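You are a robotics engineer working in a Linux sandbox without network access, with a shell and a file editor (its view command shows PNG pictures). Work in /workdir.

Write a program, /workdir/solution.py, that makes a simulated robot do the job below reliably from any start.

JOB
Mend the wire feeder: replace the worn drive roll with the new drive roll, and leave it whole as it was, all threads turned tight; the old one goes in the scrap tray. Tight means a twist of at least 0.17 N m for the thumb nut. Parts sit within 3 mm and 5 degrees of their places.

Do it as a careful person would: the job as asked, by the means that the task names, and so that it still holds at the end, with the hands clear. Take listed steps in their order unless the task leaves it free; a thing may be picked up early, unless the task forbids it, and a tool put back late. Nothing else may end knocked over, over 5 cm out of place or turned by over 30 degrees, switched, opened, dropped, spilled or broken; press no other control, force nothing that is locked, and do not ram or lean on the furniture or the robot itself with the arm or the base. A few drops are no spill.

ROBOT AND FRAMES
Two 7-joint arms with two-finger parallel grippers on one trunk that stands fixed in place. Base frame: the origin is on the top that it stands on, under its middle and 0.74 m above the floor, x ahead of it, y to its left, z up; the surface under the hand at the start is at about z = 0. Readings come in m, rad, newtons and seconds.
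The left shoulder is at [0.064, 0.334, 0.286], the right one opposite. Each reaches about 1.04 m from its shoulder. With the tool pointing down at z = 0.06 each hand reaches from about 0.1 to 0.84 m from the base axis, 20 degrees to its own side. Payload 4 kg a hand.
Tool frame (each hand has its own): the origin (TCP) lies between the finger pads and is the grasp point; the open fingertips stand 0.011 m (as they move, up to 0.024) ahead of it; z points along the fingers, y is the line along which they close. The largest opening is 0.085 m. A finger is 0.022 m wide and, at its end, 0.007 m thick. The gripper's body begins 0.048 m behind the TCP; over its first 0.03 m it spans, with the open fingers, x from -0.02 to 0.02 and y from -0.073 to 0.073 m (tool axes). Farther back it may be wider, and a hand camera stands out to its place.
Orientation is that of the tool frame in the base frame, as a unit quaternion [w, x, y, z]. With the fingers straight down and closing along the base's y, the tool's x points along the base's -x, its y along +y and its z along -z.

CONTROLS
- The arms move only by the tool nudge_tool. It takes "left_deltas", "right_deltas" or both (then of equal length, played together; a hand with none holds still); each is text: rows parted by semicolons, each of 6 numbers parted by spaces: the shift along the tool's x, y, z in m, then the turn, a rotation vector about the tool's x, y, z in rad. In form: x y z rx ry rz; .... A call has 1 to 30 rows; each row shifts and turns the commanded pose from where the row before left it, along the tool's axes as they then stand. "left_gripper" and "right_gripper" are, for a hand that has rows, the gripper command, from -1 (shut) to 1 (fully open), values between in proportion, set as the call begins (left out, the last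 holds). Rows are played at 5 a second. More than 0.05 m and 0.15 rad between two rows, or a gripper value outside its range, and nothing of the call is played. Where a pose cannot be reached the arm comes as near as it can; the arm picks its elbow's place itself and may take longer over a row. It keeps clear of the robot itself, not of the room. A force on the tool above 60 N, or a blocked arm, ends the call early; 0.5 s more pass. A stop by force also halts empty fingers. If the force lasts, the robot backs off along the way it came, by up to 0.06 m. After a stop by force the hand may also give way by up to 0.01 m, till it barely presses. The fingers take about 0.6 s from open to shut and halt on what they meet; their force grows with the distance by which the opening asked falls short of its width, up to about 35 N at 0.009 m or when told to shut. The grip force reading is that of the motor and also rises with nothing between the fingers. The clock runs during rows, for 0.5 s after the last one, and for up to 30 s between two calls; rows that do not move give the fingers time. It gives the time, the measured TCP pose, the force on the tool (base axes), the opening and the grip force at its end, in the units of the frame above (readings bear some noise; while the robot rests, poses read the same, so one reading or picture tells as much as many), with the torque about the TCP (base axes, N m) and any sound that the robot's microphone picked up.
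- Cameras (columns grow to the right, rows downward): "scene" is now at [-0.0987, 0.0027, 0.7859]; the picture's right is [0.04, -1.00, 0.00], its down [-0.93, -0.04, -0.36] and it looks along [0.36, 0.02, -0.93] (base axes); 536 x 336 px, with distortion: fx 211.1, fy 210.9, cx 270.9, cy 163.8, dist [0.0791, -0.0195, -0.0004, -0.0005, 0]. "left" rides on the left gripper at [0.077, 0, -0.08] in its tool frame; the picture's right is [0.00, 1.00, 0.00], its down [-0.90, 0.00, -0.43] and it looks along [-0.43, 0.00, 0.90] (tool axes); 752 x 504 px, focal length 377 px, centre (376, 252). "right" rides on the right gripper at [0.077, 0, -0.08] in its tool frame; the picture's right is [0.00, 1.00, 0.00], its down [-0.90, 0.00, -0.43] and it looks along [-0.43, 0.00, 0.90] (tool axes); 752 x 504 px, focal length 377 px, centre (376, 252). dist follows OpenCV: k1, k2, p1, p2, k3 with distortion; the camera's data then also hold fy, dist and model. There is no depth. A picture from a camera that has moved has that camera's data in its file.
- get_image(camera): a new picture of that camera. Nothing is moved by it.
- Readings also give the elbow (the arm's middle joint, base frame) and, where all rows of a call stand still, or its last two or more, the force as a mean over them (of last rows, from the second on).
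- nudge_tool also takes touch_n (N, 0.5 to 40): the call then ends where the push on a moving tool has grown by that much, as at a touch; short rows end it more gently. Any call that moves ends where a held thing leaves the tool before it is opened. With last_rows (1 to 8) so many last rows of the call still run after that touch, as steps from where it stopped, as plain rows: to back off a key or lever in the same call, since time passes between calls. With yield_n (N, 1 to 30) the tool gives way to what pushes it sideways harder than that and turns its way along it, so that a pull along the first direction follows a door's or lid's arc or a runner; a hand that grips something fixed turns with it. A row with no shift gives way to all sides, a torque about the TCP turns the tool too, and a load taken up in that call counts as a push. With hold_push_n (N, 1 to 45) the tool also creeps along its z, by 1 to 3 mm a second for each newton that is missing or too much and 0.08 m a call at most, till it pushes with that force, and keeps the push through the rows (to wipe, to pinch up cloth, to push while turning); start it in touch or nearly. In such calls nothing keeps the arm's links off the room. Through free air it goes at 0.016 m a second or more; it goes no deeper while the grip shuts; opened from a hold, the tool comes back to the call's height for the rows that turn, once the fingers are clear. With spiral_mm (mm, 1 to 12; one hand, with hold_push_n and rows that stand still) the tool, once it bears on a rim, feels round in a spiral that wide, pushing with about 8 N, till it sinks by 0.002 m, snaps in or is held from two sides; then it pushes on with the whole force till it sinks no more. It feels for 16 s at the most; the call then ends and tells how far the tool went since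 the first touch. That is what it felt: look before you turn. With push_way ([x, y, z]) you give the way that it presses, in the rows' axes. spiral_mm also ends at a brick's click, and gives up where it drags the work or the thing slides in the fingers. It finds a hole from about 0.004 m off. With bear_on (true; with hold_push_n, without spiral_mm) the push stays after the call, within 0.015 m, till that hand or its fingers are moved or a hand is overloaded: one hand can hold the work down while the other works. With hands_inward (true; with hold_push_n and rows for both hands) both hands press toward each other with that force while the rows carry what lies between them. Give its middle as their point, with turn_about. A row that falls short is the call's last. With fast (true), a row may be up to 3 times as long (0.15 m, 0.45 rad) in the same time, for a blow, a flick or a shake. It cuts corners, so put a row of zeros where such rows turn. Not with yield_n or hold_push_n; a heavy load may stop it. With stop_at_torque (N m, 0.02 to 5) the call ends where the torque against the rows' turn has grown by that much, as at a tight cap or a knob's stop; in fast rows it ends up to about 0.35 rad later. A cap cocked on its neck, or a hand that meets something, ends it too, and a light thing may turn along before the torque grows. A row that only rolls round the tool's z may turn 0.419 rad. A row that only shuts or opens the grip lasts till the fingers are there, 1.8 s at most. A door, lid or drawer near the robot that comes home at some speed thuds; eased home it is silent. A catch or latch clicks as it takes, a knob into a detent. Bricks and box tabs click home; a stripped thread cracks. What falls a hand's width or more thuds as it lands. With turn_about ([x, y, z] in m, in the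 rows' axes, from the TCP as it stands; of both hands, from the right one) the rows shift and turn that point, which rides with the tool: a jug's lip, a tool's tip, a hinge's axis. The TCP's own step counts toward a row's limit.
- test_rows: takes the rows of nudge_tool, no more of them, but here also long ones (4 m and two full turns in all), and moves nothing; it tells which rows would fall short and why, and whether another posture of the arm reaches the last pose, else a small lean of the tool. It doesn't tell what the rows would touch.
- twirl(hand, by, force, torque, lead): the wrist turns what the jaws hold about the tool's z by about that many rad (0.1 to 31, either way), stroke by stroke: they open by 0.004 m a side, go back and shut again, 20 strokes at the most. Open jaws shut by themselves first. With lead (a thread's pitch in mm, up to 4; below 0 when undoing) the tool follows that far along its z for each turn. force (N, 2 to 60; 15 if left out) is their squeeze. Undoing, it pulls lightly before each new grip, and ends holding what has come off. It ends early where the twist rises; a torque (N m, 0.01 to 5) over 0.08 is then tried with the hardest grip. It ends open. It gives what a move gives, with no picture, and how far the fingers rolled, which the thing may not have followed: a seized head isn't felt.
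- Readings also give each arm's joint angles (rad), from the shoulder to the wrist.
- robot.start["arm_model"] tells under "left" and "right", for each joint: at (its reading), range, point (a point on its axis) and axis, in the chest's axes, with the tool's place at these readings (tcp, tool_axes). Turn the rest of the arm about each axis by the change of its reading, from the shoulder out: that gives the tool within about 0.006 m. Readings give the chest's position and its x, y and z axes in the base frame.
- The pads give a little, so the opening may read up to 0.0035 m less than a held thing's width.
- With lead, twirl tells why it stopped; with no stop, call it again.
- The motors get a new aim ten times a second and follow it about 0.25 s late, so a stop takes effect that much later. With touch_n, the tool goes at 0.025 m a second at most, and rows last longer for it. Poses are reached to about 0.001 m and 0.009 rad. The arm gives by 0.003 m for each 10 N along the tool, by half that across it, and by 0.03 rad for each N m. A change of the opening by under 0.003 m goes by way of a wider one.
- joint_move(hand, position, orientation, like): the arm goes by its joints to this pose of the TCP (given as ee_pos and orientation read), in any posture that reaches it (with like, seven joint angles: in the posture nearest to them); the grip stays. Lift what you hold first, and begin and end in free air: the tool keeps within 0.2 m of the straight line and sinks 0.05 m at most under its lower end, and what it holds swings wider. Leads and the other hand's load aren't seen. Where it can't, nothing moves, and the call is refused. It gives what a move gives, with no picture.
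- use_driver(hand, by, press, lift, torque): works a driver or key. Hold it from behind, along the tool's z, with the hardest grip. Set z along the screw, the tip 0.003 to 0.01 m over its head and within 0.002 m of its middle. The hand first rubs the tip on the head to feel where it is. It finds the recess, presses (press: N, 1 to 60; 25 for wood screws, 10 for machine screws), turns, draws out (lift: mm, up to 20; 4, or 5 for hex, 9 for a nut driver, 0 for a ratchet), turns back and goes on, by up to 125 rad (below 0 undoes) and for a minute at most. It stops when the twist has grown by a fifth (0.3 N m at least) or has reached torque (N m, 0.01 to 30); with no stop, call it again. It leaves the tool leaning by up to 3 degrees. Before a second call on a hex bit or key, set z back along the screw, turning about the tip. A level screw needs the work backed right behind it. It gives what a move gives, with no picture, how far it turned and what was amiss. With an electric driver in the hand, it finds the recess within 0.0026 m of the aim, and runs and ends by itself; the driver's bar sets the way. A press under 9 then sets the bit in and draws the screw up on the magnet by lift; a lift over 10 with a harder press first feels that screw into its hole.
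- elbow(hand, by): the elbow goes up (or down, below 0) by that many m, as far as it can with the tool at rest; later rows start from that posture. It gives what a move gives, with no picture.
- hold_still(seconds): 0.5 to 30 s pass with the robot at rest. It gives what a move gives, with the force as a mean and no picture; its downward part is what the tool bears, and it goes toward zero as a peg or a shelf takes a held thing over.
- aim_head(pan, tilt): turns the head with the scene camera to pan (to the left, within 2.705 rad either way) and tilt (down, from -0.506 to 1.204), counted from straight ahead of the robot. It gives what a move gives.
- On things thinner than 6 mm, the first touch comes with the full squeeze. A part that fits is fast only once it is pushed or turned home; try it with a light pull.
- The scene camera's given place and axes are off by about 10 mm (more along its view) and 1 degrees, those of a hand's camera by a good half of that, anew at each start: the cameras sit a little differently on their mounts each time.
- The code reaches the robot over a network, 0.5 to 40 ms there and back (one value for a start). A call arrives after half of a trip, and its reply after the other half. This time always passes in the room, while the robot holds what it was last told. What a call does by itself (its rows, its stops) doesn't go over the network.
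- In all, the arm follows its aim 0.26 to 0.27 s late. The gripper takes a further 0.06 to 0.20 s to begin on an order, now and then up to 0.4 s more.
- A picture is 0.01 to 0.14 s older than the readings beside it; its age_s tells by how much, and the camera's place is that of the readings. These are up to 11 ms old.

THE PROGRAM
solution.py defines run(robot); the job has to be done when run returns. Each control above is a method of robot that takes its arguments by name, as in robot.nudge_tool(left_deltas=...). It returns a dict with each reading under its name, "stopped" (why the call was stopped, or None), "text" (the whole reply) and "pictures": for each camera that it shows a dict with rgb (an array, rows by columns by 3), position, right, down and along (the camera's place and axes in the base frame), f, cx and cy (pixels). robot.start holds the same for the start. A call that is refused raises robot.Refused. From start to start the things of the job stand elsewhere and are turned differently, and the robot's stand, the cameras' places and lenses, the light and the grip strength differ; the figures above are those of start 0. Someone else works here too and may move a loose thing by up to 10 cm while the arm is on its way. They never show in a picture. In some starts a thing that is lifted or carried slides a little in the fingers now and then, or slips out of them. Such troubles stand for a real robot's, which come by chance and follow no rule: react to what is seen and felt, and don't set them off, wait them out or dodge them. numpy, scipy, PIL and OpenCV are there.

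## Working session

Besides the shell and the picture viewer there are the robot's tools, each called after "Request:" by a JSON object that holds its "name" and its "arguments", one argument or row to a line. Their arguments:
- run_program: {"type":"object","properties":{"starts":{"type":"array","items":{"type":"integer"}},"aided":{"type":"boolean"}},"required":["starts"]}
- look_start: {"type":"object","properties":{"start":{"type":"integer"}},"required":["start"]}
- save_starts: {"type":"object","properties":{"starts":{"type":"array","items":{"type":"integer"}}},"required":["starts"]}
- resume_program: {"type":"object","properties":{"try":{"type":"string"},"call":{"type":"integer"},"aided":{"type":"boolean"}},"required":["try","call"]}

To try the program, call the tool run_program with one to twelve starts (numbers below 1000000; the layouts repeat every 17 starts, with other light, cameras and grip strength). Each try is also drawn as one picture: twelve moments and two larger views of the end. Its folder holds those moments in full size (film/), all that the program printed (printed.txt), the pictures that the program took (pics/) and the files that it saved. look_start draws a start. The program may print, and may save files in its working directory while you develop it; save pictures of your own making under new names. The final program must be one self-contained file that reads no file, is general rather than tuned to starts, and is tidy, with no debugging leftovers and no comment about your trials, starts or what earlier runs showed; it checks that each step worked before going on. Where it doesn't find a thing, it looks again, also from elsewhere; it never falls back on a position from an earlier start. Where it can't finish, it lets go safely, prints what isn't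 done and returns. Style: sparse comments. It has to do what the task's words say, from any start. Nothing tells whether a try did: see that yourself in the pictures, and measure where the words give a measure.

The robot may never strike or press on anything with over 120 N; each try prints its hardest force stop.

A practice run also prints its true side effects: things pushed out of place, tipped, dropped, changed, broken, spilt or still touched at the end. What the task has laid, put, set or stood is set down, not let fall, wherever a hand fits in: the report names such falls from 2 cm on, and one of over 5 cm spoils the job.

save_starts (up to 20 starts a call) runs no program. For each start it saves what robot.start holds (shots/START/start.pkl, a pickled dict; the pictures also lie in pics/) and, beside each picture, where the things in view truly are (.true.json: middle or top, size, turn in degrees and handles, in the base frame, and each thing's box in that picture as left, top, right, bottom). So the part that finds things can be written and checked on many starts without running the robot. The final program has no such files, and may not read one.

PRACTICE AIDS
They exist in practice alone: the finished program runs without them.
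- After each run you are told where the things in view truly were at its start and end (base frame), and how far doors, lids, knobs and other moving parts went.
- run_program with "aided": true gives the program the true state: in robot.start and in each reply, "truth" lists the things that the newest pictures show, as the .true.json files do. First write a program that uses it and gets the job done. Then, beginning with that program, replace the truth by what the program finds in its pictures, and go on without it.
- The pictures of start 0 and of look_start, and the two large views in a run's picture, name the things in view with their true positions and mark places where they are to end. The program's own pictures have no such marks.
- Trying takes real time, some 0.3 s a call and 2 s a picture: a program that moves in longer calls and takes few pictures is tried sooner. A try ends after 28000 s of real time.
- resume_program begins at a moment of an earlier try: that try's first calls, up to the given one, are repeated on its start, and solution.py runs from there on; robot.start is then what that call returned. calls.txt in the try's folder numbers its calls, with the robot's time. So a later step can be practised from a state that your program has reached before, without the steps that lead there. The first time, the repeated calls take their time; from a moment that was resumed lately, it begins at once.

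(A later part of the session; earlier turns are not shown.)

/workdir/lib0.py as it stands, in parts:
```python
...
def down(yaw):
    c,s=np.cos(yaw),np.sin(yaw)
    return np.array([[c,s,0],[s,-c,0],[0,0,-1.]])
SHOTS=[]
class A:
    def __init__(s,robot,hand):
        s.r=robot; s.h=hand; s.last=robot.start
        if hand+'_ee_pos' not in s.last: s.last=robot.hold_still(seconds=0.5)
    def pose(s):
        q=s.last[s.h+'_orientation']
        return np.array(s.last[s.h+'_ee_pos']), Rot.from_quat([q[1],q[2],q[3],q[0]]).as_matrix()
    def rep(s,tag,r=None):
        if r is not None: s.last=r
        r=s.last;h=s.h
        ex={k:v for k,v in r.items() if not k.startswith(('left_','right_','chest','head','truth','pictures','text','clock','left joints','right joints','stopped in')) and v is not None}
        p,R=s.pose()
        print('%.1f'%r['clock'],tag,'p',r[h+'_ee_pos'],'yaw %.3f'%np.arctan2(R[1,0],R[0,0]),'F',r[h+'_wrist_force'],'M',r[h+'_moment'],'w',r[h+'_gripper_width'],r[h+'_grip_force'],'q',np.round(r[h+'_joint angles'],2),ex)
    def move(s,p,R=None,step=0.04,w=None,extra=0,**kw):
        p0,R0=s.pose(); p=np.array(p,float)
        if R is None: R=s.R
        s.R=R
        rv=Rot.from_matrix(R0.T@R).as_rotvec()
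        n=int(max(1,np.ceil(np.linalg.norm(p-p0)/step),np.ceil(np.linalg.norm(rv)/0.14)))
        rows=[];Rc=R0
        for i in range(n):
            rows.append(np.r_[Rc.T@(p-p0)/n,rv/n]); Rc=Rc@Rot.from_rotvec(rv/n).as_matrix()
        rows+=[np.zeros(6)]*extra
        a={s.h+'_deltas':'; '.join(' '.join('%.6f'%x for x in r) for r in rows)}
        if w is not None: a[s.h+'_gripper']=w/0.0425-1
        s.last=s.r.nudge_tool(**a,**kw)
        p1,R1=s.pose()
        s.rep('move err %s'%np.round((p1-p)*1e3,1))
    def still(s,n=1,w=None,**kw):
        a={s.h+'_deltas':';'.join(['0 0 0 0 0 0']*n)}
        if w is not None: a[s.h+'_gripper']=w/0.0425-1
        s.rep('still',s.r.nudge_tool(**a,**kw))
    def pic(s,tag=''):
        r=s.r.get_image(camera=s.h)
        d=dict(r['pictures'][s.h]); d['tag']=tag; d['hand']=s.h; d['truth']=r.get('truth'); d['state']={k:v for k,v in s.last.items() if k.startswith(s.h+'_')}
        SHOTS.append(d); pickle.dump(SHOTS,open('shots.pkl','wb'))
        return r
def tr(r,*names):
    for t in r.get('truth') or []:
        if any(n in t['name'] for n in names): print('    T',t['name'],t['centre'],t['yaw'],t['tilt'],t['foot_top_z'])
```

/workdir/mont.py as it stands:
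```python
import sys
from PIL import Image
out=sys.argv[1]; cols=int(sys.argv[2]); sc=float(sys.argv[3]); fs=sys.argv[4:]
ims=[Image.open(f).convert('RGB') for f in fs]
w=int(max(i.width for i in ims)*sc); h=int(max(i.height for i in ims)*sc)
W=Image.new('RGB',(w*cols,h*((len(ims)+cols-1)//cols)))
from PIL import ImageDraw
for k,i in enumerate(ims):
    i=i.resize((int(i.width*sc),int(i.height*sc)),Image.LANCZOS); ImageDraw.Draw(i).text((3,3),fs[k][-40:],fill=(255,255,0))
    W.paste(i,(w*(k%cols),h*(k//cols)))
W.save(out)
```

```bash
cd /workdir; d=$(ls -d runs/* | tail -1); cut -c1-520 $d/printed.txt | grep -v '^right_\|^chest\|^left_' | head -24; ls $d/pics/*.png
```

```text
215.2 twirl p [0.2198, -0.0945, 0.1118] yaw 2.156 F [1.5, 0.3, -0.9] M [-0.01, -0.01, -0.01] w 0.0382 0.0 q [ 1.66  0.64  0.69  1.79 -0.52  0.9  -2.89] {'fingers rolled': -12.566, 'strokes': 5}
    T thumb nut [0.22, -0.095, 0.09] -57.0 0 [0.082, 0.099]
    T thumb nut [0.22, -0.205, 0.085] -90.0 0 [0.076, 0.093]
290.8 twirl p [0.2189, -0.0952, 0.1131] yaw 0.172 F [-0.3, -0.4, 0.8] M [0.0, 0.01, -0.03] w 0.0382 0.1 q [ 1.3   0.56  0.14  1.78 -0.12  0.8  -1.27] {'fingers rolled': -7.47, 'strokes': 7}
    T thumb nut [0.22, -0.095, 0.091] -55.0 0 [0.082, 0.099]
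    T thumb nut [0.22, -0.205, 0.085] -90.0 0 [0.076, 0.093]
357.9 twirl p [0.2214, -0.0964, 0.1144] yaw 2.259 F [-1.0, 0.5, -0.8] M [0.03, -0.01, -0.05] w 0.0382 0.2 q [ 1.66  0.64  0.7   1.78 -0.52  0.9  -2.99] {'fingers rolled': -11.537, 'strokes': 6}
    T thumb nut [0.22, -0.095, 0.091] -55.0 0 [0.082, 0.099]
    T thumb nut [0.22, -0.205, 0.085] -90.0 0 [0.076, 0.093]
434.3 twirl p [0.2206, -0.0963, 0.1163] yaw 2.239 F [-0.3, -0.8, 0.2] M [0.03, 0.0, 0.02] w 0.0382 0.1 q [ 1.68  0.64  0.71  1.78 -0.5   0.9  -2.99] {'fingers rolled': -12.584, 'strokes': 6}
    T thumb nut [0.22, -0.095, 0.091] -55.0 0 [0.082, 0.099]
    T thumb nut [0.22, -0.205, 0.085] -90.0 0 [0.076, 0.093]
-0.1]
head pan, tilt: [0.042, 1.201]
fingers rolled: -12.584
strokes: 6
436.1 move err [-0.2  0.6 -0.1] p [0.2204, -0.0957, 0.1362] yaw 2.239 F [-0.2, 0.7, -0.4] M [0.04, -0.02, 0.03] w 0.0382 0.0 q [ 1.8   0.67  0.92  1.76 -0.61  1.01 -2.89] {}
    T thumb nut [0.22, -0.095, 0.091] -55.0 0 [0.082, 0.099]
    T thumb nut [0.22, -0.205, 0.085] -90.0 0 [0.076, 0.093]
437.2 move err [ -0.9   0.3 -18.4] p [0.2197, -0.096, 0.1479] yaw 2.566 F [0.3, -1.1, 0.0] M [0.02, 0.01, -0.02] w 0.0382 0.0 q [ 1.93  0.78  1.21  1.75 -0.78  1.18 -3.06] {'left hand out of reach, approached as far as the arm can': "row 3 (row 3: the arm would meet the robot's body; short by 0.002 m and 0.052 rad)"}
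    T thumb nut [0.22, -0.095, 0.091] -55.0 0 [0.082, 0.099]
    T thumb nut [0.22, -0.205, 0.085] -90.0 0 [0.076, 0.093]
438.0 move err [ -30.  -176.   -11.9] p [0.22, -0.096, 0.1481] yaw 2.566 F [0.3, 0.5, 0.0] M [0.03, 0.01, 0.02] w 0.0382 0.0 q [ 1.93  0.78  1.2   1.75 -0.78  1.18 -3.06] {'left hand out of reach, approached as far as the arm can': "row 1 (row 1: the arm would meet the robot's body; short by 0.011 m and 0.14 rad)"}
438.7 move err [ -30.2 -174.8  108. ] p [0.2198, -0.0948, 0.148] yaw 2.578 F [-0.6, -0.3, 0.8] M [-0.02, 0.02, 0.0] w 0.0382 0.0 q [ 1.93  0.78  1.21  1.75 -0.78  1.18 -3.07] {'left hand out of reach, approached as far as the arm can': "row 1 (row 1: the arm would meet the robot's body; short by 0.012 m and 0.122 rad)"}
runs/004_start0/pics/051_left.png
runs/004_start0/pics/054_left.png
runs/004_start0/pics/057_left.png
runs/004_start0/pics/060_left.png
runs/004_start0/pics/062_left.png
runs/004_start0/pics/064_left.png
runs/004_start0/pics/067_left.png
```

```bash
cd /workdir; python3 mont.py pics/a.png 3 0.8 runs/003_start0/pics/04{2,8}_left.png runs/004_start0/pics/0{51,54,60,62}_left.png; cat runs/004_start0/calls.txt | tail -20
```

```text
33 48.3 s nudge_tool
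34 48.4 s get_image
35 76.3 s twirl
36 76.3 s get_image
37 146.2 s twirl
38 215.2 s twirl
39 215.2 s get_image
40 290.8 s twirl
41 290.8 s get_image
42 357.9 s twirl
43 357.9 s get_image
44 434.3 s twirl
45 434.3 s get_image
46 436.1 s nudge_tool
47 436.1 s get_image
48 437.2 s nudge_tool
49 437.2 s get_image
50 438.0 s nudge_tool
51 438.7 s nudge_tool
52 438.7 s get_image
```

View /workdir/pics/a.png

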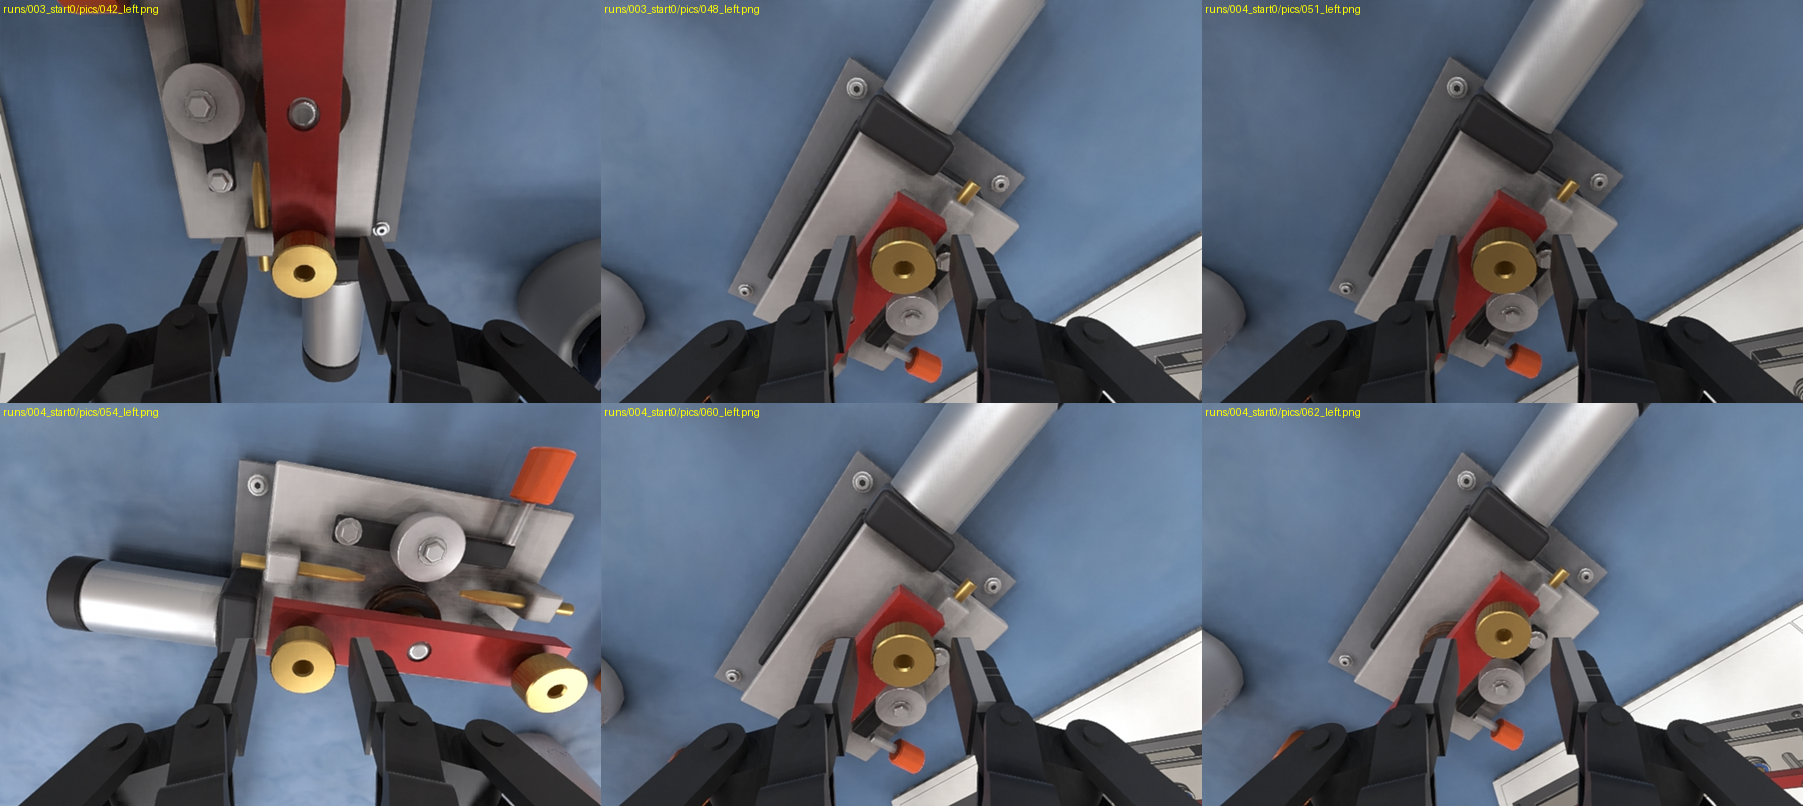

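```bash
cd /workdir; cat > e.py <<'E'
def run(robot):
    a=A(robot,'left')
    n=np.array([0.22,-0.095,0])
    a.rep('roll',robot.nudge_tool(left_deltas=';'.join(['0 0 0 0 0 0.4']*9)))
    a.move(n+[0,0,0.109],down(-1.5))
    tr(a.pic(),'nut')
    a.still(1,w=0.0);a.still(3)
    tr(a.pic(),'nut')
    for k in range(2):
        a.rep('pull',robot.nudge_tool(left_deltas='0 0 -0.001 0 0 0;0 0 0 0 0 0;0 0 0 0 0 0'));tr(a.last,'nut')
    for k in range(8):
        a.rep('turn',robot.nudge_tool(left_deltas='0 0 0 0 0 -0.35;0 0 0 0 0 0;0 0 0 0 0 0'));tr(a.last,'nut')
    a.rep('pull',robot.nudge_tool(left_deltas=';'.join(['0 0 -0.001 0 0 0']*10),touch_n=6));tr(a.last,'nut')
    a.pic()
E
sed -i "s/if any(n in t\['name'\] for n in names): print/if any(n in t['name'] for n in names) and (t['name'],t['centre'],t['yaw']) not in SEEN[-12:]: SEEN.append((t['name'],t['centre'],t['yaw'])); print/; s/^SHOTS=\[\]/SHOTS=[];SEEN=[]/" lib0.py
cat lib0.py e.py > solution.py
```

```text
(no output)
```

Request:
{"name": "resume_program", "arguments": {
  "try": "004_start0",
  "call": 38,
  "aided": true
}}

```text
start 0: the program ran to its end; ended at 235 s after 18 calls; force stops 0; side effects: wf nut0 is still touched; picture: runs/005_start0/film.png
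truly, at the start (base frame, m): new drive roll middle [0.325, 0.197, 0.006], turned 49.0 degrees; bearing bridge middle [0.22, -0.15, 0.072], turned -90.0 degrees; thumb nut middle [0.22, -0.095, 0.085], turned -90.0 degrees; thumb nut middle [0.22, -0.205, 0.085], turned -90.0 degrees; worn drive roll middle [0.22, -0.15, 0.048], turned -90.0 degrees; scrap top [0.22, -0.41, 0.004], turned -87.0 degrees; leaflet middle [0.498, -0.108, 0.133], turned -101.0 degrees; scrap tray middle [0.22, -0.41, 0.015], turned -87.0 degrees
truly, at the end (base frame, m): bearing bridge middle [0.22, -0.15, 0.072], turned -90.0 degrees; thumb nut middle [0.22, -0.095, 0.091], turned 103.0 degrees; thumb nut middle [0.22, -0.205, 0.085], turned -90.0 degrees; worn drive roll middle [0.22, -0.15, 0.048], turned -90.0 degrees; scrap top [0.22, -0.41, 0.004], turned -87.0 degrees; leaflet middle [0.498, -0.108, 0.133], turned -101.0 degrees; scrap tray middle [0.22, -0.41, 0.015], turned -87.0 degrees
l p [0.2203, -0.0956, 0.1082] yaw -1.503 F [-2.6, -0.1, 0.3] M [-0.02, 0.03, 0.01] w 0.0248 35.2 q [ 0.56  0.91 -1.14  1.74  0.91  1.12 -0.49] {}
223.3 pull p [0.2203, -0.0956, 0.1082] yaw -1.503 F [-2.3, -0.9, -1.6] M [-0.02, -0.01, -0.01] w 0.0248 34.7 q [ 0.56  0.91 -1.14  1.74  0.91  1.12 -0.49] {}
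224.4 pull p [0.2203, -0.0956, 0.1082] yaw -1.503 F [-2.3, -1.5, -3.7] M [-0.02, -0.04, 0.02] w 0.0248 35.0 q [ 0.56  0.91 -1.14  1.74  0.91  1.12 -0.49] {}
225.6 turn p [0.2203, -0.0955, 0.1082] yaw -1.152 F [0.2, -1.2, -5.4] M [-0.07, 0.12, 0.01] w 0.0248 34.6 q [ 0.64  0.79 -0.92  1.75  0.74  0.99 -0.7 ] {}
    T thumb nut [0.22, -0.095, 0.09] -37.0 0 [0.082, 0.099]
226.8 turn p [0.2205, -0.0955, 0.1083] yaw -0.804 F [-2.3, -1.1, -6.1] M [0.06, 0.06, 0.05] w 0.0248 35.1 q [ 0.77  0.69 -0.68  1.75  0.53  0.89 -0.87] {}
    T thumb nut [0.22, -0.095, 0.09] -17.0 0 [0.082, 0.099]
227.9 turn p [0.2205, -0.0953, 0.1083] yaw -0.454 F [0.1, -0.9, -7.0] M [-0.06, 0.08, 0.07] w 0.0248 34.6 q [ 0.92  0.62 -0.43  1.76  0.33  0.83 -1.05] {}
    T thumb nut [0.22, -0.095, 0.09] 3.0 0 [0.082, 0.099]
229.1 turn p [0.2207, -0.0952, 0.1084] yaw -0.102 F [1.0, -0.5, -6.0] M [-0.01, 0.0, -0.04] w 0.0248 34.4 q [ 1.08  0.59 -0.18  1.77  0.13  0.8  -1.22] {}
    T thumb nut [0.22, -0.095, 0.09] 23.0 0 [0.082, 0.099]
230.3 turn p [0.2205, -0.0947, 0.1087] yaw 0.251 F [0.1, 0.4, -5.9] M [-0.06, 0.05, 0.02] w 0.0248 35.3 q [ 1.25  0.57  0.07  1.78 -0.06  0.79 -1.4 ] {}
    T thumb nut [0.22, -0.095, 0.09] 43.0 0 [0.082, 0.099]
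231.4 turn p [0.2204, -0.0946, 0.1087] yaw 0.603 F [0.0, 3.0, -5.7] M [-0.03, -0.02, 0.01] w 0.0248 34.6 q [ 1.43  0.59  0.33  1.78 -0.26  0.81 -1.57] {}
    T thumb nut [0.22, -0.095, 0.09] 63.0 0 [0.082, 0.099]
232.6 turn p [0.2203, -0.0945, 0.1088] yaw 0.953 F [0.4, 2.5, -6.0] M [-0.1, -0.07, -0.01] w 0.0248 34.9 q [ 1.59  0.62  0.58  1.78 -0.44  0.86 -1.76] {}
    T thumb nut [0.22, -0.095, 0.09] 83.0 0 [0.082, 0.099]
233.8 turn p [0.2202, -0.0945, 0.1089] yaw 1.304 F [-0.8, 4.0, -5.6] M [-0.05, -0.06, -0.01] w 0.0248 35.0 q [ 1.74  0.69  0.83  1.79 -0.63  0.94 -1.94] {}
    T thumb nut [0.22, -0.095, 0.091] 103.0 0 [0.082, 0.099]
235.1 pull p [0.2202, -0.0944, 0.1089] yaw 1.303 F [-0.5, 3.7, -0.1] M [0.08, -0.01, 0.04] w 0.0248 34.7 q [ 1.74  0.69  0.83  1.79 -0.63  0.94 -1.94] {'stopped': "stopped in row 4 (left hand): the force on the tool changed by as much as was asked; the commanded pose now lies on the row's line, as far along as the tool got"}
```

```bash
cd /workdir; d=$(ls -d runs/* | tail -1); cut -c1-320 $d/printed.txt | head -24; ls $d/pics/*.png
```

```text
219.3 roll p [0.2184, -0.094, 0.1118] yaw -1.443 F [1.5, 0.3, -0.9] M [-0.03, -0.01, 0.03] w 0.0382 0.0 q [ 0.56  0.89 -1.13  1.75  0.9   1.12 -0.55] {}
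220.0 move err [ 0.5 -0.6 -0.8] p [0.2205, -0.0956, 0.1082] yaw -1.501 F [0.0, 0.2, 0.2] M [0.01, 0.02, -0.01] w 0.0382 0.0 q [ 0.56  0.91 -1.14  1.74  0.91  1.12 -0.49] {}
    T thumb nut [0.22, -0.095, 0.09] -57.0 0 [0.082, 0.099]
    T thumb nut [0.22, -0.205, 0.085] -90.0 0 [0.076, 0.093]
221.0 still p [0.2203, -0.0956, 0.1082] yaw -1.503 F [-1.8, -1.2, 0.0] M [-0.05, 0.04, -0.02] w 0.0248 35.2 q [ 0.56  0.91 -1.14  1.74  0.91  1.12 -0.49] {}
222.1 still p [0.2203, -0.0956, 0.1082] yaw -1.503 F [-2.6, -0.1, 0.3] M [-0.02, 0.03, 0.01] w 0.0248 35.2 q [ 0.56  0.91 -1.14  1.74  0.91  1.12 -0.49] {}
223.3 pull p [0.2203, -0.0956, 0.1082] yaw -1.503 F [-2.3, -0.9, -1.6] M [-0.02, -0.01, -0.01] w 0.0248 34.7 q [ 0.56  0.91 -1.14  1.74  0.91  1.12 -0.49] {}
224.4 pull p [0.2203, -0.0956, 0.1082] yaw -1.503 F [-2.3, -1.5, -3.7] M [-0.02, -0.04, 0.02] w 0.0248 35.0 q [ 0.56  0.91 -1.14  1.74  0.91  1.12 -0.49] {}
225.6 turn p [0.2203, -0.0955, 0.1082] yaw -1.152 F [0.2, -1.2, -5.4] M [-0.07, 0.12, 0.01] w 0.0248 34.6 q [ 0.64  0.79 -0.92  1.75  0.74  0.99 -0.7 ] {}
    T thumb nut [0.22, -0.095, 0.09] -37.0 0 [0.082, 0.099]
226.8 turn p [0.2205, -0.0955, 0.1083] yaw -0.804 F [-2.3, -1.1, -6.1] M [0.06, 0.06, 0.05] w 0.0248 35.1 q [ 0.77  0.69 -0.68  1.75  0.53  0.89 -0.87] {}
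    T thumb nut [0.22, -0.095, 0.09] -17.0 0 [0.082, 0.099]
227.9 turn p [0.2205, -0.0953, 0.1083] yaw -0.454 F [0.1, -0.9, -7.0] M [-0.06, 0.08, 0.07] w 0.0248 34.6 q [ 0.92  0.62 -0.43  1.76  0.33  0.83 -1.05] {}
    T thumb nut [0.22, -0.095, 0.09] 3.0 0 [0.082, 0.099]
229.1 turn p [0.2207, -0.0952, 0.1084] yaw -0.102 F [1.0, -0.5, -6.0] M [-0.01, 0.0, -0.04] w 0.0248 34.4 q [ 1.08  0.59 -0.18  1.77  0.13  0.8  -1.22] {}
    T thumb nut [0.22, -0.095, 0.09] 23.0 0 [0.082, 0.099]
230.3 turn p [0.2205, -0.0947, 0.1087] yaw 0.251 F [0.1, 0.4, -5.9] M [-0.06, 0.05, 0.02] w 0.0248 35.3 q [ 1.25  0.57  0.07  1.78 -0.06  0.79 -1.4 ] {}
    T thumb nut [0.22, -0.095, 0.09] 43.0 0 [0.082, 0.099]
231.4 turn p [0.2204, -0.0946, 0.1087] yaw 0.603 F [0.0, 3.0, -5.7] M [-0.03, -0.02, 0.01] w 0.0248 34.6 q [ 1.43  0.59  0.33  1.78 -0.26  0.81 -1.57] {}
    T thumb nut [0.22, -0.095, 0.09] 63.0 0 [0.082, 0.099]
232.6 turn p [0.2203, -0.0945, 0.1088] yaw 0.953 F [0.4, 2.5, -6.0] M [-0.1, -0.07, -0.01] w 0.0248 34.9 q [ 1.59  0.62  0.58  1.78 -0.44  0.86 -1.76] {}
    T thumb nut [0.22, -0.095, 0.09] 83.0 0 [0.082, 0.099]
233.8 turn p [0.2202, -0.0945, 0.1089] yaw 1.304 F [-0.8, 4.0, -5.6] M [-0.05, -0.06, -0.01] w 0.0248 35.0 q [ 1.74  0.69  0.83  1.79 -0.63  0.94 -1.94] {}
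    T thumb nut [0.22, -0.095, 0.091] 103.0 0 [0.082, 0.099]
runs/005_start0/pics/054_left.png
runs/005_start0/pics/057_left.png
runs/005_start0/pics/070_left.png
```

```bash
cd /workdir; tail -3 runs/005_start0/calls.txt; cat > e.py <<'E'
def run(robot):
    a=A(robot,'left')
    n=np.array([0.22,-0.095,0])
    a.still(1,w=0.034)
    a.rep('roll',robot.nudge_tool(left_deltas=';'.join(['0 0 0 0 0 0.4']*9)))
    a.move(n+[0,0,0.109],down(-2.3))
    a.still(1,w=0.0)
    a.rep('pull',robot.nudge_tool(left_deltas='0 0 -0.001 0 0 0;0 0 0 0 0 0;0 0 0 0 0 0'));tr(a.last,'nut')
    a.rep('turn',robot.nudge_tool(left_deltas=';'.join(['0 0 0 0 0 -0.4']*6)));tr(a.last,'nut')
    for k in range(8):
        a.rep('turn',robot.nudge_tool(left_deltas='0 0 0 0 0 -0.2;0 0 0 0 0 0;0 0 0 0 0 0'));tr(a.last,'nut')
    for k in range(4):
        a.rep('pull',robot.nudge_tool(left_deltas='0 0 -0.001 0 0 0;0 0 0 0 0 0;0 0 0 0 0 0'));tr(a.last,'nut')
    a.rep('pull',robot.nudge_tool(left_deltas=';'.join(['0 0 -0.001 0 0 0']*20),touch_n=6));tr(a.last,'nut')
    a.pic()
E
cat lib0.py e.py > solution.py
```

```text
54 233.8 s nudge_tool
55 235.1 s nudge_tool
56 235.1 s get_image
```

Request:
{"name": "resume_program", "arguments": {
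  "try": "005_start0",
  "call": 56,
  "aided": true
}}

```text
start 0: the program ran to its end; ended at 264 s after 20 calls; force stops 0; side effects: wf nut0 is still touched; picture: runs/006_start0/film.png
truly, at the start (base frame, m): new drive roll middle [0.325, 0.197, 0.006], turned 49.0 degrees; bearing bridge middle [0.22, -0.15, 0.072], turned -90.0 degrees; thumb nut middle [0.22, -0.095, 0.085], turned -90.0 degrees; thumb nut middle [0.22, -0.205, 0.085], turned -90.0 degrees; worn drive roll middle [0.22, -0.15, 0.048], turned -90.0 degrees; scrap top [0.22, -0.41, 0.004], turned -87.0 degrees; leaflet middle [0.498, -0.108, 0.133], turned -101.0 degrees; scrap tray middle [0.22, -0.41, 0.015], turned -87.0 degrees
truly, at the end (base frame, m): bearing bridge middle [0.22, -0.15, 0.072], turned -90.0 degrees; thumb nut middle [0.22, -0.095, 0.115], turned -28.0 degrees; thumb nut middle [0.22, -0.205, 0.085], turned -90.0 degrees; worn drive roll middle [0.22, -0.15, 0.048], turned -90.0 degrees; scrap top [0.22, -0.41, 0.004], turned -87.0 degrees; leaflet middle [0.498, -0.108, 0.133], turned -101.0 degrees; scrap tray middle [0.22, -0.41, 0.015], turned -87.0 degrees
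8 -0.5   0.89 -1.25] {}
    T thumb nut [0.22, -0.095, 0.091] -97.0 0 [0.082, 0.099]
249.4 turn p [0.2201, -0.0957, 0.1095] yaw 0.702 F [-0.5, 1.0, -0.8] M [0.03, 0.02, 0.02] w 0.0248 35.0 q [ 1.67  0.66  0.71  1.78 -0.54  0.91 -1.42] {}
    T thumb nut [0.22, -0.095, 0.091] -85.0 2 [0.082, 0.1]
250.5 turn p [0.2201, -0.0957, 0.1096] yaw 0.902 F [-0.3, -0.7, -1.2] M [-0.02, 0.02, 0.0] w 0.0248 34.9 q [ 1.71  0.68  0.79  1.78 -0.6   0.94 -1.57] {}
    T thumb nut [0.22, -0.095, 0.091] -73.0 2 [0.082, 0.1]
251.7 turn p [0.2203, -0.0955, 0.1101] yaw 1.101 F [-0.4, -0.2, 0.4] M [-0.01, 0.0, 0.0] w 0.0248 34.8 q [ 1.74  0.7   0.84  1.78 -0.62  0.96 -1.74] {}
    T thumb nut [0.22, -0.095, 0.092] -62.0 2 [0.083, 0.101]
252.8 turn p [0.2202, -0.0956, 0.1102] yaw 1.300 F [-0.2, 0.6, -0.9] M [0.0, -0.03, -0.01] w 0.0248 34.6 q [ 1.77  0.72  0.89  1.78 -0.66  0.98 -1.91] {}
    T thumb nut [0.22, -0.095, 0.092] -51.0 2 [0.083, 0.101]
254.0 turn p [0.2203, -0.0954, 0.11] yaw 1.504 F [0.2, 0.0, -0.3] M [0.0, 0.01, 0.03] w 0.0248 35.1 q [ 1.79  0.74  0.93  1.78 -0.7   1.   -2.08] {}
    T thumb nut [0.22, -0.095, 0.092] -39.0 2 [0.083, 0.101]
255.1 turn p [0.2203, -0.0953, 0.1096] yaw 1.700 F [-0.5, 0.3, -0.2] M [0.02, -0.04, 0.02] w 0.0248 34.8 q [ 1.81  0.75  0.98  1.78 -0.73  1.02 -2.25] {}
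    T thumb nut [0.22, -0.095, 0.091] -28.0 2 [0.082, 0.1]
256.2 pull p [0.2203, -0.0953, 0.1106] yaw 1.700 F [-0.1, 1.1, -0.7] M [0.05, 0.03, -0.02] w 0.0248 35.2 q [ 1.81  0.75  0.98  1.78 -0.73  1.02 -2.25] {}
    T thumb nut [0.22, -0.095, 0.092] -28.0 2 [0.083, 0.101]
257.4 pull p [0.2201, -0.0953, 0.1112] yaw 1.700 F [0.0, 0.8, -0.8] M [-0.02, 0.04, -0.01] w 0.0248 34.2 q [ 1.82  0.75  0.98  1.78 -0.73  1.02 -2.25] {}
    T thumb nut [0.22, -0.095, 0.093] -28.0 2 [0.084, 0.102]
258.5 pull p [0.2204, -0.0953, 0.1129] yaw 1.700 F [-0.5, -0.1, -1.4] M [-0.02, 0.02, -0.02] w 0.0248 35.0 q [ 1.82  0.75  0.98  1.78 -0.72  1.02 -2.25] {}
    T thumb nut [0.22, -0.095, 0.095] -28.0 2 [0.086, 0.104]
    T thumb nut [0.22, -0.205, 0.085] -90.0 0 [0.076, 0.093]
259.6 pull p [0.2192, -0.0953, 0.1137] yaw 1.700 F [0.5, -0.4, -0.8] M [-0.01, 0.01, -0.01] w 0.0248 34.8 q [ 1.82  0.75  0.98  1.78 -0.72  1.03 -2.26] {}
    T thumb nut [0.219, -0.095, 0.096] -28.0 2 [0.086, 0.105]
264.2 pull p [0.2197, -0.0951, 0.1331] yaw 1.700 F [-0.1, 0.4, 0.1] M [-0.02, 0.0, -0.01] w 0.0248 34.8 q [ 1.83  0.72  1.    1.76 -0.69  1.07 -2.28] {}
    T thumb nut [0.22, -0.095, 0.115] -28.0 2 [0.106, 0.124]
```

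```bash
cd /workdir; d=$(ls -d runs/* | tail -1); cut -c1-320 $d/printed.txt | head -14; ls $d/pics/*.png
```

```text
236.0 still p [0.221, -0.0955, 0.1094] yaw 1.303 F [-0.6, -0.1, -0.7] M [-0.03, -0.01, 0.03] w 0.0336 0.1 q [ 1.74  0.69  0.83  1.79 -0.63  0.94 -1.94] {}
239.3 roll p [0.2209, -0.0952, 0.1092] yaw -2.303 F [0.2, 0.3, 0.1] M [-0.02, -0.01, 0.0] w 0.0336 0.1 q [ 0.54  0.93 -1.18  1.75  0.95  1.14  0.28] {}
240.0 move err [-0.2  0.  -0.7] p [0.2198, -0.095, 0.1083] yaw -2.301 F [-1.3, -0.3, 0.3] M [-0.02, -0.02, -0.04] w 0.0336 0.1 q [ 0.55  0.93 -1.17  1.74  0.94  1.15  0.28] {}
241.2 still p [0.2199, -0.0951, 0.1084] yaw -2.301 F [0.5, -0.2, -1.0] M [-0.04, 0.01, -0.03] w 0.0248 35.1 q [ 0.55  0.93 -1.17  1.74  0.94  1.15  0.28] {}
243.1 pull p [0.2199, -0.0951, 0.1084] yaw -2.301 F [1.2, -0.8, -2.5] M [-0.04, -0.01, 0.01] w 0.0248 34.8 q [ 0.55  0.93 -1.17  1.74  0.94  1.15  0.28] {}
    T thumb nut [0.22, -0.095, 0.091] 103.0 0 [0.082, 0.099]
    T thumb nut [0.22, -0.205, 0.085] -90.0 0 [0.076, 0.093]
245.2 turn p [0.2201, -0.0952, 0.1091] yaw 0.104 F [2.7, 1.1, -2.8] M [-0.19, 0.03, 0.04] w 0.0248 35.2 q [ 1.58  0.62  0.57  1.78 -0.43  0.86 -0.92] {}
    T thumb nut [0.22, -0.095, 0.091] -120.0 0 [0.082, 0.099]
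246.3 turn p [0.2201, -0.0952, 0.1091] yaw 0.299 F [1.4, 0.5, -3.3] M [0.03, -0.03, 0.04] w 0.0248 35.0 q [ 1.61  0.63  0.61  1.78 -0.47  0.88 -1.08] {}
    T thumb nut [0.22, -0.095, 0.091] -108.0 0 [0.082, 0.099]
247.5 turn p [0.2201, -0.0952, 0.1092] yaw 0.503 F [1.1, 0.5, -2.9] M [0.0, 0.0, 0.0] w 0.0248 34.6 q [ 1.64  0.64  0.66  1.78 -0.5   0.89 -1.25] {}
    T thumb nut [0.22, -0.095, 0.091] -97.0 0 [0.082, 0.099]
249.4 turn p [0.2201, -0.0957, 0.1095] yaw 0.702 F [-0.5, 1.0, -0.8] M [0.03, 0.02, 0.02] w 0.0248 35.0 q [ 1.67  0.66  0.71  1.78 -0.54  0.91 -1.42] {}
runs/006_start0/pics/071_left.png
runs/006_start0/pics/093_left.png
```

```bash
cd /workdir; cat > tri.py <<'E'
import json,numpy as np
from scipy.optimize import least_squares
from scipy.spatial.transform import Rotation as Rot
np.set_printoptions(suppress=True,precision=1)
obs={'005':((0,0),dict(nL=(284,351),nR=(619,351),sh=(451,327),bL=(226,122),bR=(676,122),tL=(263,192),tR=(639,192),fL=(298,404),fR=(605,404),idl=(451,388),boL=(254,149),boR=(649,150),knob=(366,455),brL=(252,295),brR=(651,295))),
'007':((902,0),dict(nL=(1150,239),nR=(1567,240),sh=(1358,222),bL=(1093,3),bR=(1619,5),tL=(1133,78),tR=(1579,78),fL=(1182,345),fR=(1531,344),idl=(1356,317),bfL=(1157,311),bfR=(1555,311),boL=(1126,39),boR=(1587,40),knob=(1259,402),brL=(1114,179),brR=(1602,179))),
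'009':((0,604),dict(nL=(456,773),nR=(453,1076),sh=(455,925),bfL=(295,624),bL=(615,626),bR=(561,1019),fL=(272,685),tL=(561,686),fR=(322,1019),idl=(346,901),knob=(208,785),boL=(584,658),brL=(499,714))),
'016':((902,604),dict(nL=(1173,963),nR=(1535,964),sh=(1354,923),bL=(1071,648),bR=(1641,648),tL=(1131,752),tR=(1580,752),idl=(1354,960),boL=(1112,688),boR=(1601,688),brL=(1133,895),brR=(1578,895)))}
names=sorted({k for o in obs.values() for k in o[1]})
cams={k:json.load(open(f'runs/002_start0/pics/{k}_right.json')) for k in obs}
F=np.array([[0,1,0],[-1,0,0],[0,0,1.]]);c=np.array([0.22,-0.15,0])
def res(x):
    r=[];P=dict(zip(names,x[6:].reshape(-1,3)))
    for k,(off,o) in obs.items():
        cam=cams[k];R=np.array([cam['right'],cam['down'],cam['along']]).T;t=np.array(cam['position'])+R@x[:3];R=R@Rot.from_rotvec(x[3:6]).as_matrix()
        for n,uv in o.items():
            q=R.T@(c+F@P[n]-t); r+=list(q[:2]/q[2]*cam['f']+[376,252]-(np.array(uv)-off+.5)/1.2)
    r+=list((P['nL']-[0.055,0,0.093])*1e4)+list((P['nR']-[-0.055,0,0.093])*1e4)
    return np.array(r)
s=least_squares(res,np.zeros(6+3*len(names)))
print(np.std(s.fun),s.x[:6]*1e3)
for n,p in zip(names,s.x[6:].reshape(-1,3)):print(n,p*1e3)
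E
python3 tri.py
```

```text
0.5930087518529352 [-0.1  0.   2.1  3.7 -2.8 -0.5]
bL [ 99.7 -65.    5.3]
bR [-99.6 -64.5   4.7]
bfL [100.3  65.    3.9]
bfR [ 2164.9 -2187.4  4525.2]
boL [ 88.1 -53.1   8.8]
boR [-88.5 -52.7   8.2]
brL [ 69.6 -12.8  76.6]
brR [-69.6 -12.5  76.1]
fL [77.7 66.9 34.4]
fR [-78.2  67.8  32.8]
idl [ 0.4 42.4 55.7]
knob [43.8 93.4 42.6]
nL [55.1 -0.  93. ]
nR [-54.9   0.   93. ]
sh [ 0.3 -0.3 76.5]
tL [ 77.5 -39.4  32.7]
tR [-77.3 -39.1  32. ]
```

```bash
cd /workdir; python3 - <<'E'
s=open('lib0.py').read()
s=s.replace("""        p0,R0=s.pose(); p=np.array(p,float)
""","""        p0,R0=s.cmd if s.cmd else s.pose(); p=np.array(p,float)
""").replace("s.r=robot; s.h=hand;","s.cmd=None; s.r=robot; s.h=hand;")
s=s.replace("w=None,extra=0,**kw","w=None,extra=0,turn=0.14,**kw").replace("np.linalg.norm(rv)/0.14","np.linalg.norm(rv)/turn")
s=s.replace("""        p1,R1=s.pose()
""","""        p1,R1=s.pose()
        s.cmd=(p,R)
        if s.last['stopped']:
            d=p-p0; s.cmd=(p0+d*(d@(p1-p0))/max(d@d,1e-12),R if np.linalg.norm(rv)<0.02 else R1)
        if any('reach' in k for k in s.last) or 'hold_push_n' in kw: s.cmd=None
""")
s=s.replace("""        s.rep('still',s.r.nudge_tool(**a,**kw))
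""","""        s.rep('still',s.r.nudge_tool(**a,**kw))
        if kw: s.cmd=None
    def settle(s,p):
        s.move(p)
        for k in range(2):
            m=s.pose()[0]
            if np.linalg.norm(m-p)<0.0006: break
            s.cmd=(np.array(p)+0.7*(m-p),s.R); s.move(p)
""")
s=s.replace("and v is not None}","and v is not None}\n        if 'stopped' in ex: ex['stopped']=ex['stopped'].replace('the force on the tool changed by as much as was asked; the commanded pose now lies on the row\\'s line, as far along as the tool got','touch')")
open('lib0.py','w').write(s)
E
cat > e.py <<'E'
def run(robot):
    a=A(robot,'left'); b=A(robot,'right')
    T=lambda r,n:[t for t in r['truth'] if t['name']==n]
    br=T(robot.start,'bearing bridge')[0]; psi=np.radians(br['yaw'])
    s0=abs(br['yaw']+90)<1
    c=np.array([0.22,-0.15,0]) if s0 else np.array([0.2616,-0.0919,0])
    Fm=Rot.from_euler('z',psi).as_matrix()
    W=lambda u,v,z=0:c+Fm@[u,v,z]
    Z=lambda p,z:np.array([p[0],p[1],z])
    spots=[[0.30,0,0],[0.30,0.06,0],[0.365,-0.05,0],[0.30,0.12,0]] if s0 else [W(-0.06,-0.11),W(0,-0.11),W(0.06,-0.17),W(0.06,-0.11)]
    roll=np.array(T(robot.start,'new drive roll')[0]['centre'])
    b.move([0.15,-0.7,0.42],down(np.pi))
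    a.move(W(0,0,0.36),down(psi-np.pi/2),w=0.06); a.pic('whole')
    a.move(W(0,0,0.22)); a.pic('whole')
    a.move(W(0,0.02,0.15)); a.pic('whole')
    a.move(W(-0.02,0,0.16),down(psi)); a.pic('whole')
    a.move(W(0,-0.02,0.15),down(psi+np.pi/2)); a.pic('whole')
    def near(name,p):
        ts=T(a.last,name)
        return min(ts,key=lambda t:np.linalg.norm(np.array(t['centre'])-p))
    def park(name,spot,w,zt):
        a.move(a.cmd[0]+[0,0,0.02],step=0.002,touch_n=10); tr(a.last,name)
        a.move(a.cmd[0]+[0,0,0.025],step=0.004,touch_n=10)
        a.move(Z(a.cmd[0],0.16)); tr(a.pic('held '+name),name)
        a.move(Z(spot,0.16),down(psi))
        a.move(Z(spot,zt+0.012)); tr(a.pic('held '+name),name)
        a.move(Z(spot,zt-0.005),step=0.002,touch_n=3)
        a.still(1,w=w)
        a.move(Z(spot,0.07)); tr(a.pic('mat '+name),name)
        a.move(Z(spot,0.16))
    for i,u in enumerate((-0.055,0.055)):
        n=W(u,0)
        a.move(Z(n,0.16),down(psi),w=0.04)
        a.move(Z(n,0.16),down(psi-1.8)); a.settle(Z(n,0.125)); a.pic('nut on')
        a.move(Z(n,0.1035),step=0.004,touch_n=5)
        a.settle(Z(n,0.1035))
        total=0
        for k in range(14):
            a.still(1,w=0)
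            rate=(0.14,0.2,0.25,0.3)[k%4] if i==0 else 0.22
            N=int(4.21/rate); N0=N
            if k==0:
                for j in range(7):
                    a.rep('break',robot.nudge_tool(left_deltas='0 0 0 0 0 %f'%(-rate*(1 if j<4 else 2)/10*2)))
                N-=2
            a.rep('turn',robot.nudge_tool(left_deltas=';'.join(['0 0 %f 0 0 %f'%(-0.001/N,-rate)]*N))); total+=rate*N0
            tr(a.last,'nut')
            if total>6*6.283+0.2: break
            a.still(1,w=0.033)
            a.rep('back',robot.nudge_tool(left_deltas=';'.join(['0 0 %f 0 0 %f'%(0.0005/N0,rate)]*N0)))
        p,R=a.pose(); a.R=down(np.arctan2(R[1,0],R[0,0])); a.cmd=(p,R)
        park('nut',spots[i],0.04,0.026)
        a.move(W(0,0,0.16),down(psi)); a.pic('after nut')
    a.move(W(0,0,0.16),down(psi),w=0.04); a.settle(W(0,0,0.11)); a.move(W(0,0,0.0915),step=0.004,touch_n=5); a.pic('bridge on'); a.still(1,w=0)
    park('bridge',spots[2],0.04,0.025)
    a.move(W(0,0,0.16),down(psi),w=0.036); a.pic('after bridge'); a.move(W(0,0,0.14),down(psi-np.pi/2)); a.pic('after bridge')
    a.settle(W(0,0,0.1)); a.pic('collar on'); a.move(W(0,0,0.0795),step=0.004,touch_n=5); a.still(1,w=0)
    park('collar',spots[3],0.036,0.025)
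    a.move(W(0,0,0.16),down(psi-np.pi/2),w=0.054); a.pic('after collar')
    a.settle(W(0,0,0.1)); a.pic('worn on'); a.move(W(0,0,0.066),step=0.004,touch_n=5); a.pic('worn on'); a.still(1,w=0)
    a.move(W(0,0,0.11),step=0.003,touch_n=10); a.move(W(0,0,0.16)); tr(a.pic('held worn'),'roll')
    t=W(0.24,0); d=t[:2]-[0.06,0.33]; d/=np.linalg.norm(d)
    a.move(Z(t,0.16),Rot.from_rotvec(np.array([d[1],-d[0],0])*0.2).as_matrix()@a.R); a.pic('tray')
    a.move(Z(t,0.06)); a.pic('tray'); a.move(Z(t,0.02),step=0.002,touch_n=3); a.still(1,w=0.054); a.move(Z(t,0.16)); tr(a.pic('tray'),'roll')
    a.move(W(0,0,0.16),down(psi-np.pi/2)); a.pic('bare'); a.move(W(0,0,0.11)); a.pic('bare')
    a.move(W(0,-0.04,0.11));a.pic('bare'); a.move(W(0,0.05,0.11));a.pic('bare'); a.move(W(0,0,0.12),down(psi));a.pic('bare')
    a.move(W(0,0,0.16))
    def pick(name,spot,yaw,w,z):
        a.move(Z(spot,0.16),down(yaw),w=w); a.pic('mat '+name)
        a.move(Z(spot,0.07)); a.last['truth']=a.pic('mat '+name)['truth']
        p=near(name,Z(spot,0))['centre']
        a.settle(Z(p,0.04)); a.move(Z(p,z),step=0.003,touch_n=4); a.still(1,w=0)
        a.move(Z(p,0.06),step=0.01); tr(a.pic('held '+name),name); a.move(Z(p,0.16))
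    def insert(name,p,yaw,z0,z1):
        a.move(Z(p,0.16),down(yaw)); a.settle(Z(p,z0)); tr(a.pic('held '+name),name)
        for k in range(3):
            a.move(Z(a.cmd[0] if a.cmd else a.pose()[0],z1-0.004),step=0.002,touch_n=5); tr(a.last,name)
            if a.pose()[0][2]<z1+0.002: break
            a.still(3,hold_push_n=8,spiral_mm=4); tr(a.last,name)
            if a.pose()[0][2]<z1+0.002: break
    def leave(name,w):
        a.still(1,w=w); a.move(Z(a.pose()[0],0.16),step=0.02); tr(a.pic('put '+name),name)
    pick('new drive roll',roll,psi-np.pi/2,0.056,0.024); insert('new drive roll',c,psi-np.pi/2,0.106,0.066); leave('roll',0.054)
    pick('spacer collar',spots[3],psi,0.038,0.0255); insert('spacer collar',c,psi-np.pi/2,0.107,0.0795); leave('collar',0.036)
    pick('bearing bridge',spots[2],psi,0.042,0.0255); insert('bearing bridge',c,psi,0.115,0.092); leave('bridge',0.04)
    for i,u in enumerate((-0.055,0.055)):
        n=W(u,0)
        pick('thumb nut',spots[i],psi,0.04,0.026)
        a.move(Z(n,0.16),down(psi+2.2)); a.settle(Z(n,0.116)); tr(a.pic('held nut'),'nut')
        a.move(Z(n,0.1),step=0.001,touch_n=4); tr(a.last,'nut'); a.still(3); a.pic('nut touch')
        a.rep('press',robot.nudge_tool(left_deltas='0 0 0.0012 0 0 0;0 0 0 0 0 0;0 0 0 0 0 0'))
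        for k in range(13):
            y0=a.pose()[1]
            a.rep('turn',robot.nudge_tool(left_deltas=';'.join(['0 0 %f 0 0 %f'%(0.00067/19,0.22)]*19),stop_at_torque=0.12)); tr(a.last,'nut')
            if a.last['stopped'] and k>4: break
            R=y0.T@a.pose()[1]; ang=np.arctan2(R[1,0],R[0,0])%(2*np.pi)
            if k==0:
                a.rep('pull',robot.nudge_tool(left_deltas='0 0 -0.003 0 0 0;0 0 0 0 0 0;0 0 0 0 0 0')); tr(a.last,'nut')
                a.rep('unpull',robot.nudge_tool(left_deltas='0 0 0.001 0 0 0'))
            a.still(1,w=0.033)
            a.rep('back',robot.nudge_tool(left_deltas=';'.join(['0 0 0 0 0 %f'%(-ang/19)]*19)))
            a.still(1,w=0)
        a.still(1,w=0.033)
        a.rep('back',robot.nudge_tool(left_deltas=';'.join(['0 0 0 0 0 -0.1']*3)))
        a.still(1,w=0)
        for k in range(8 if i==0 else 30):
            a.rep('tight',robot.nudge_tool(left_deltas='0 0 0 0 0 0.05')); tr(a.last,'nut')
        a.cmd=None; a.R=a.pose()[1]
        leave('nut',0.04)
E
cat lib0.py e.py > solution.py
```

```text
(no output)
```

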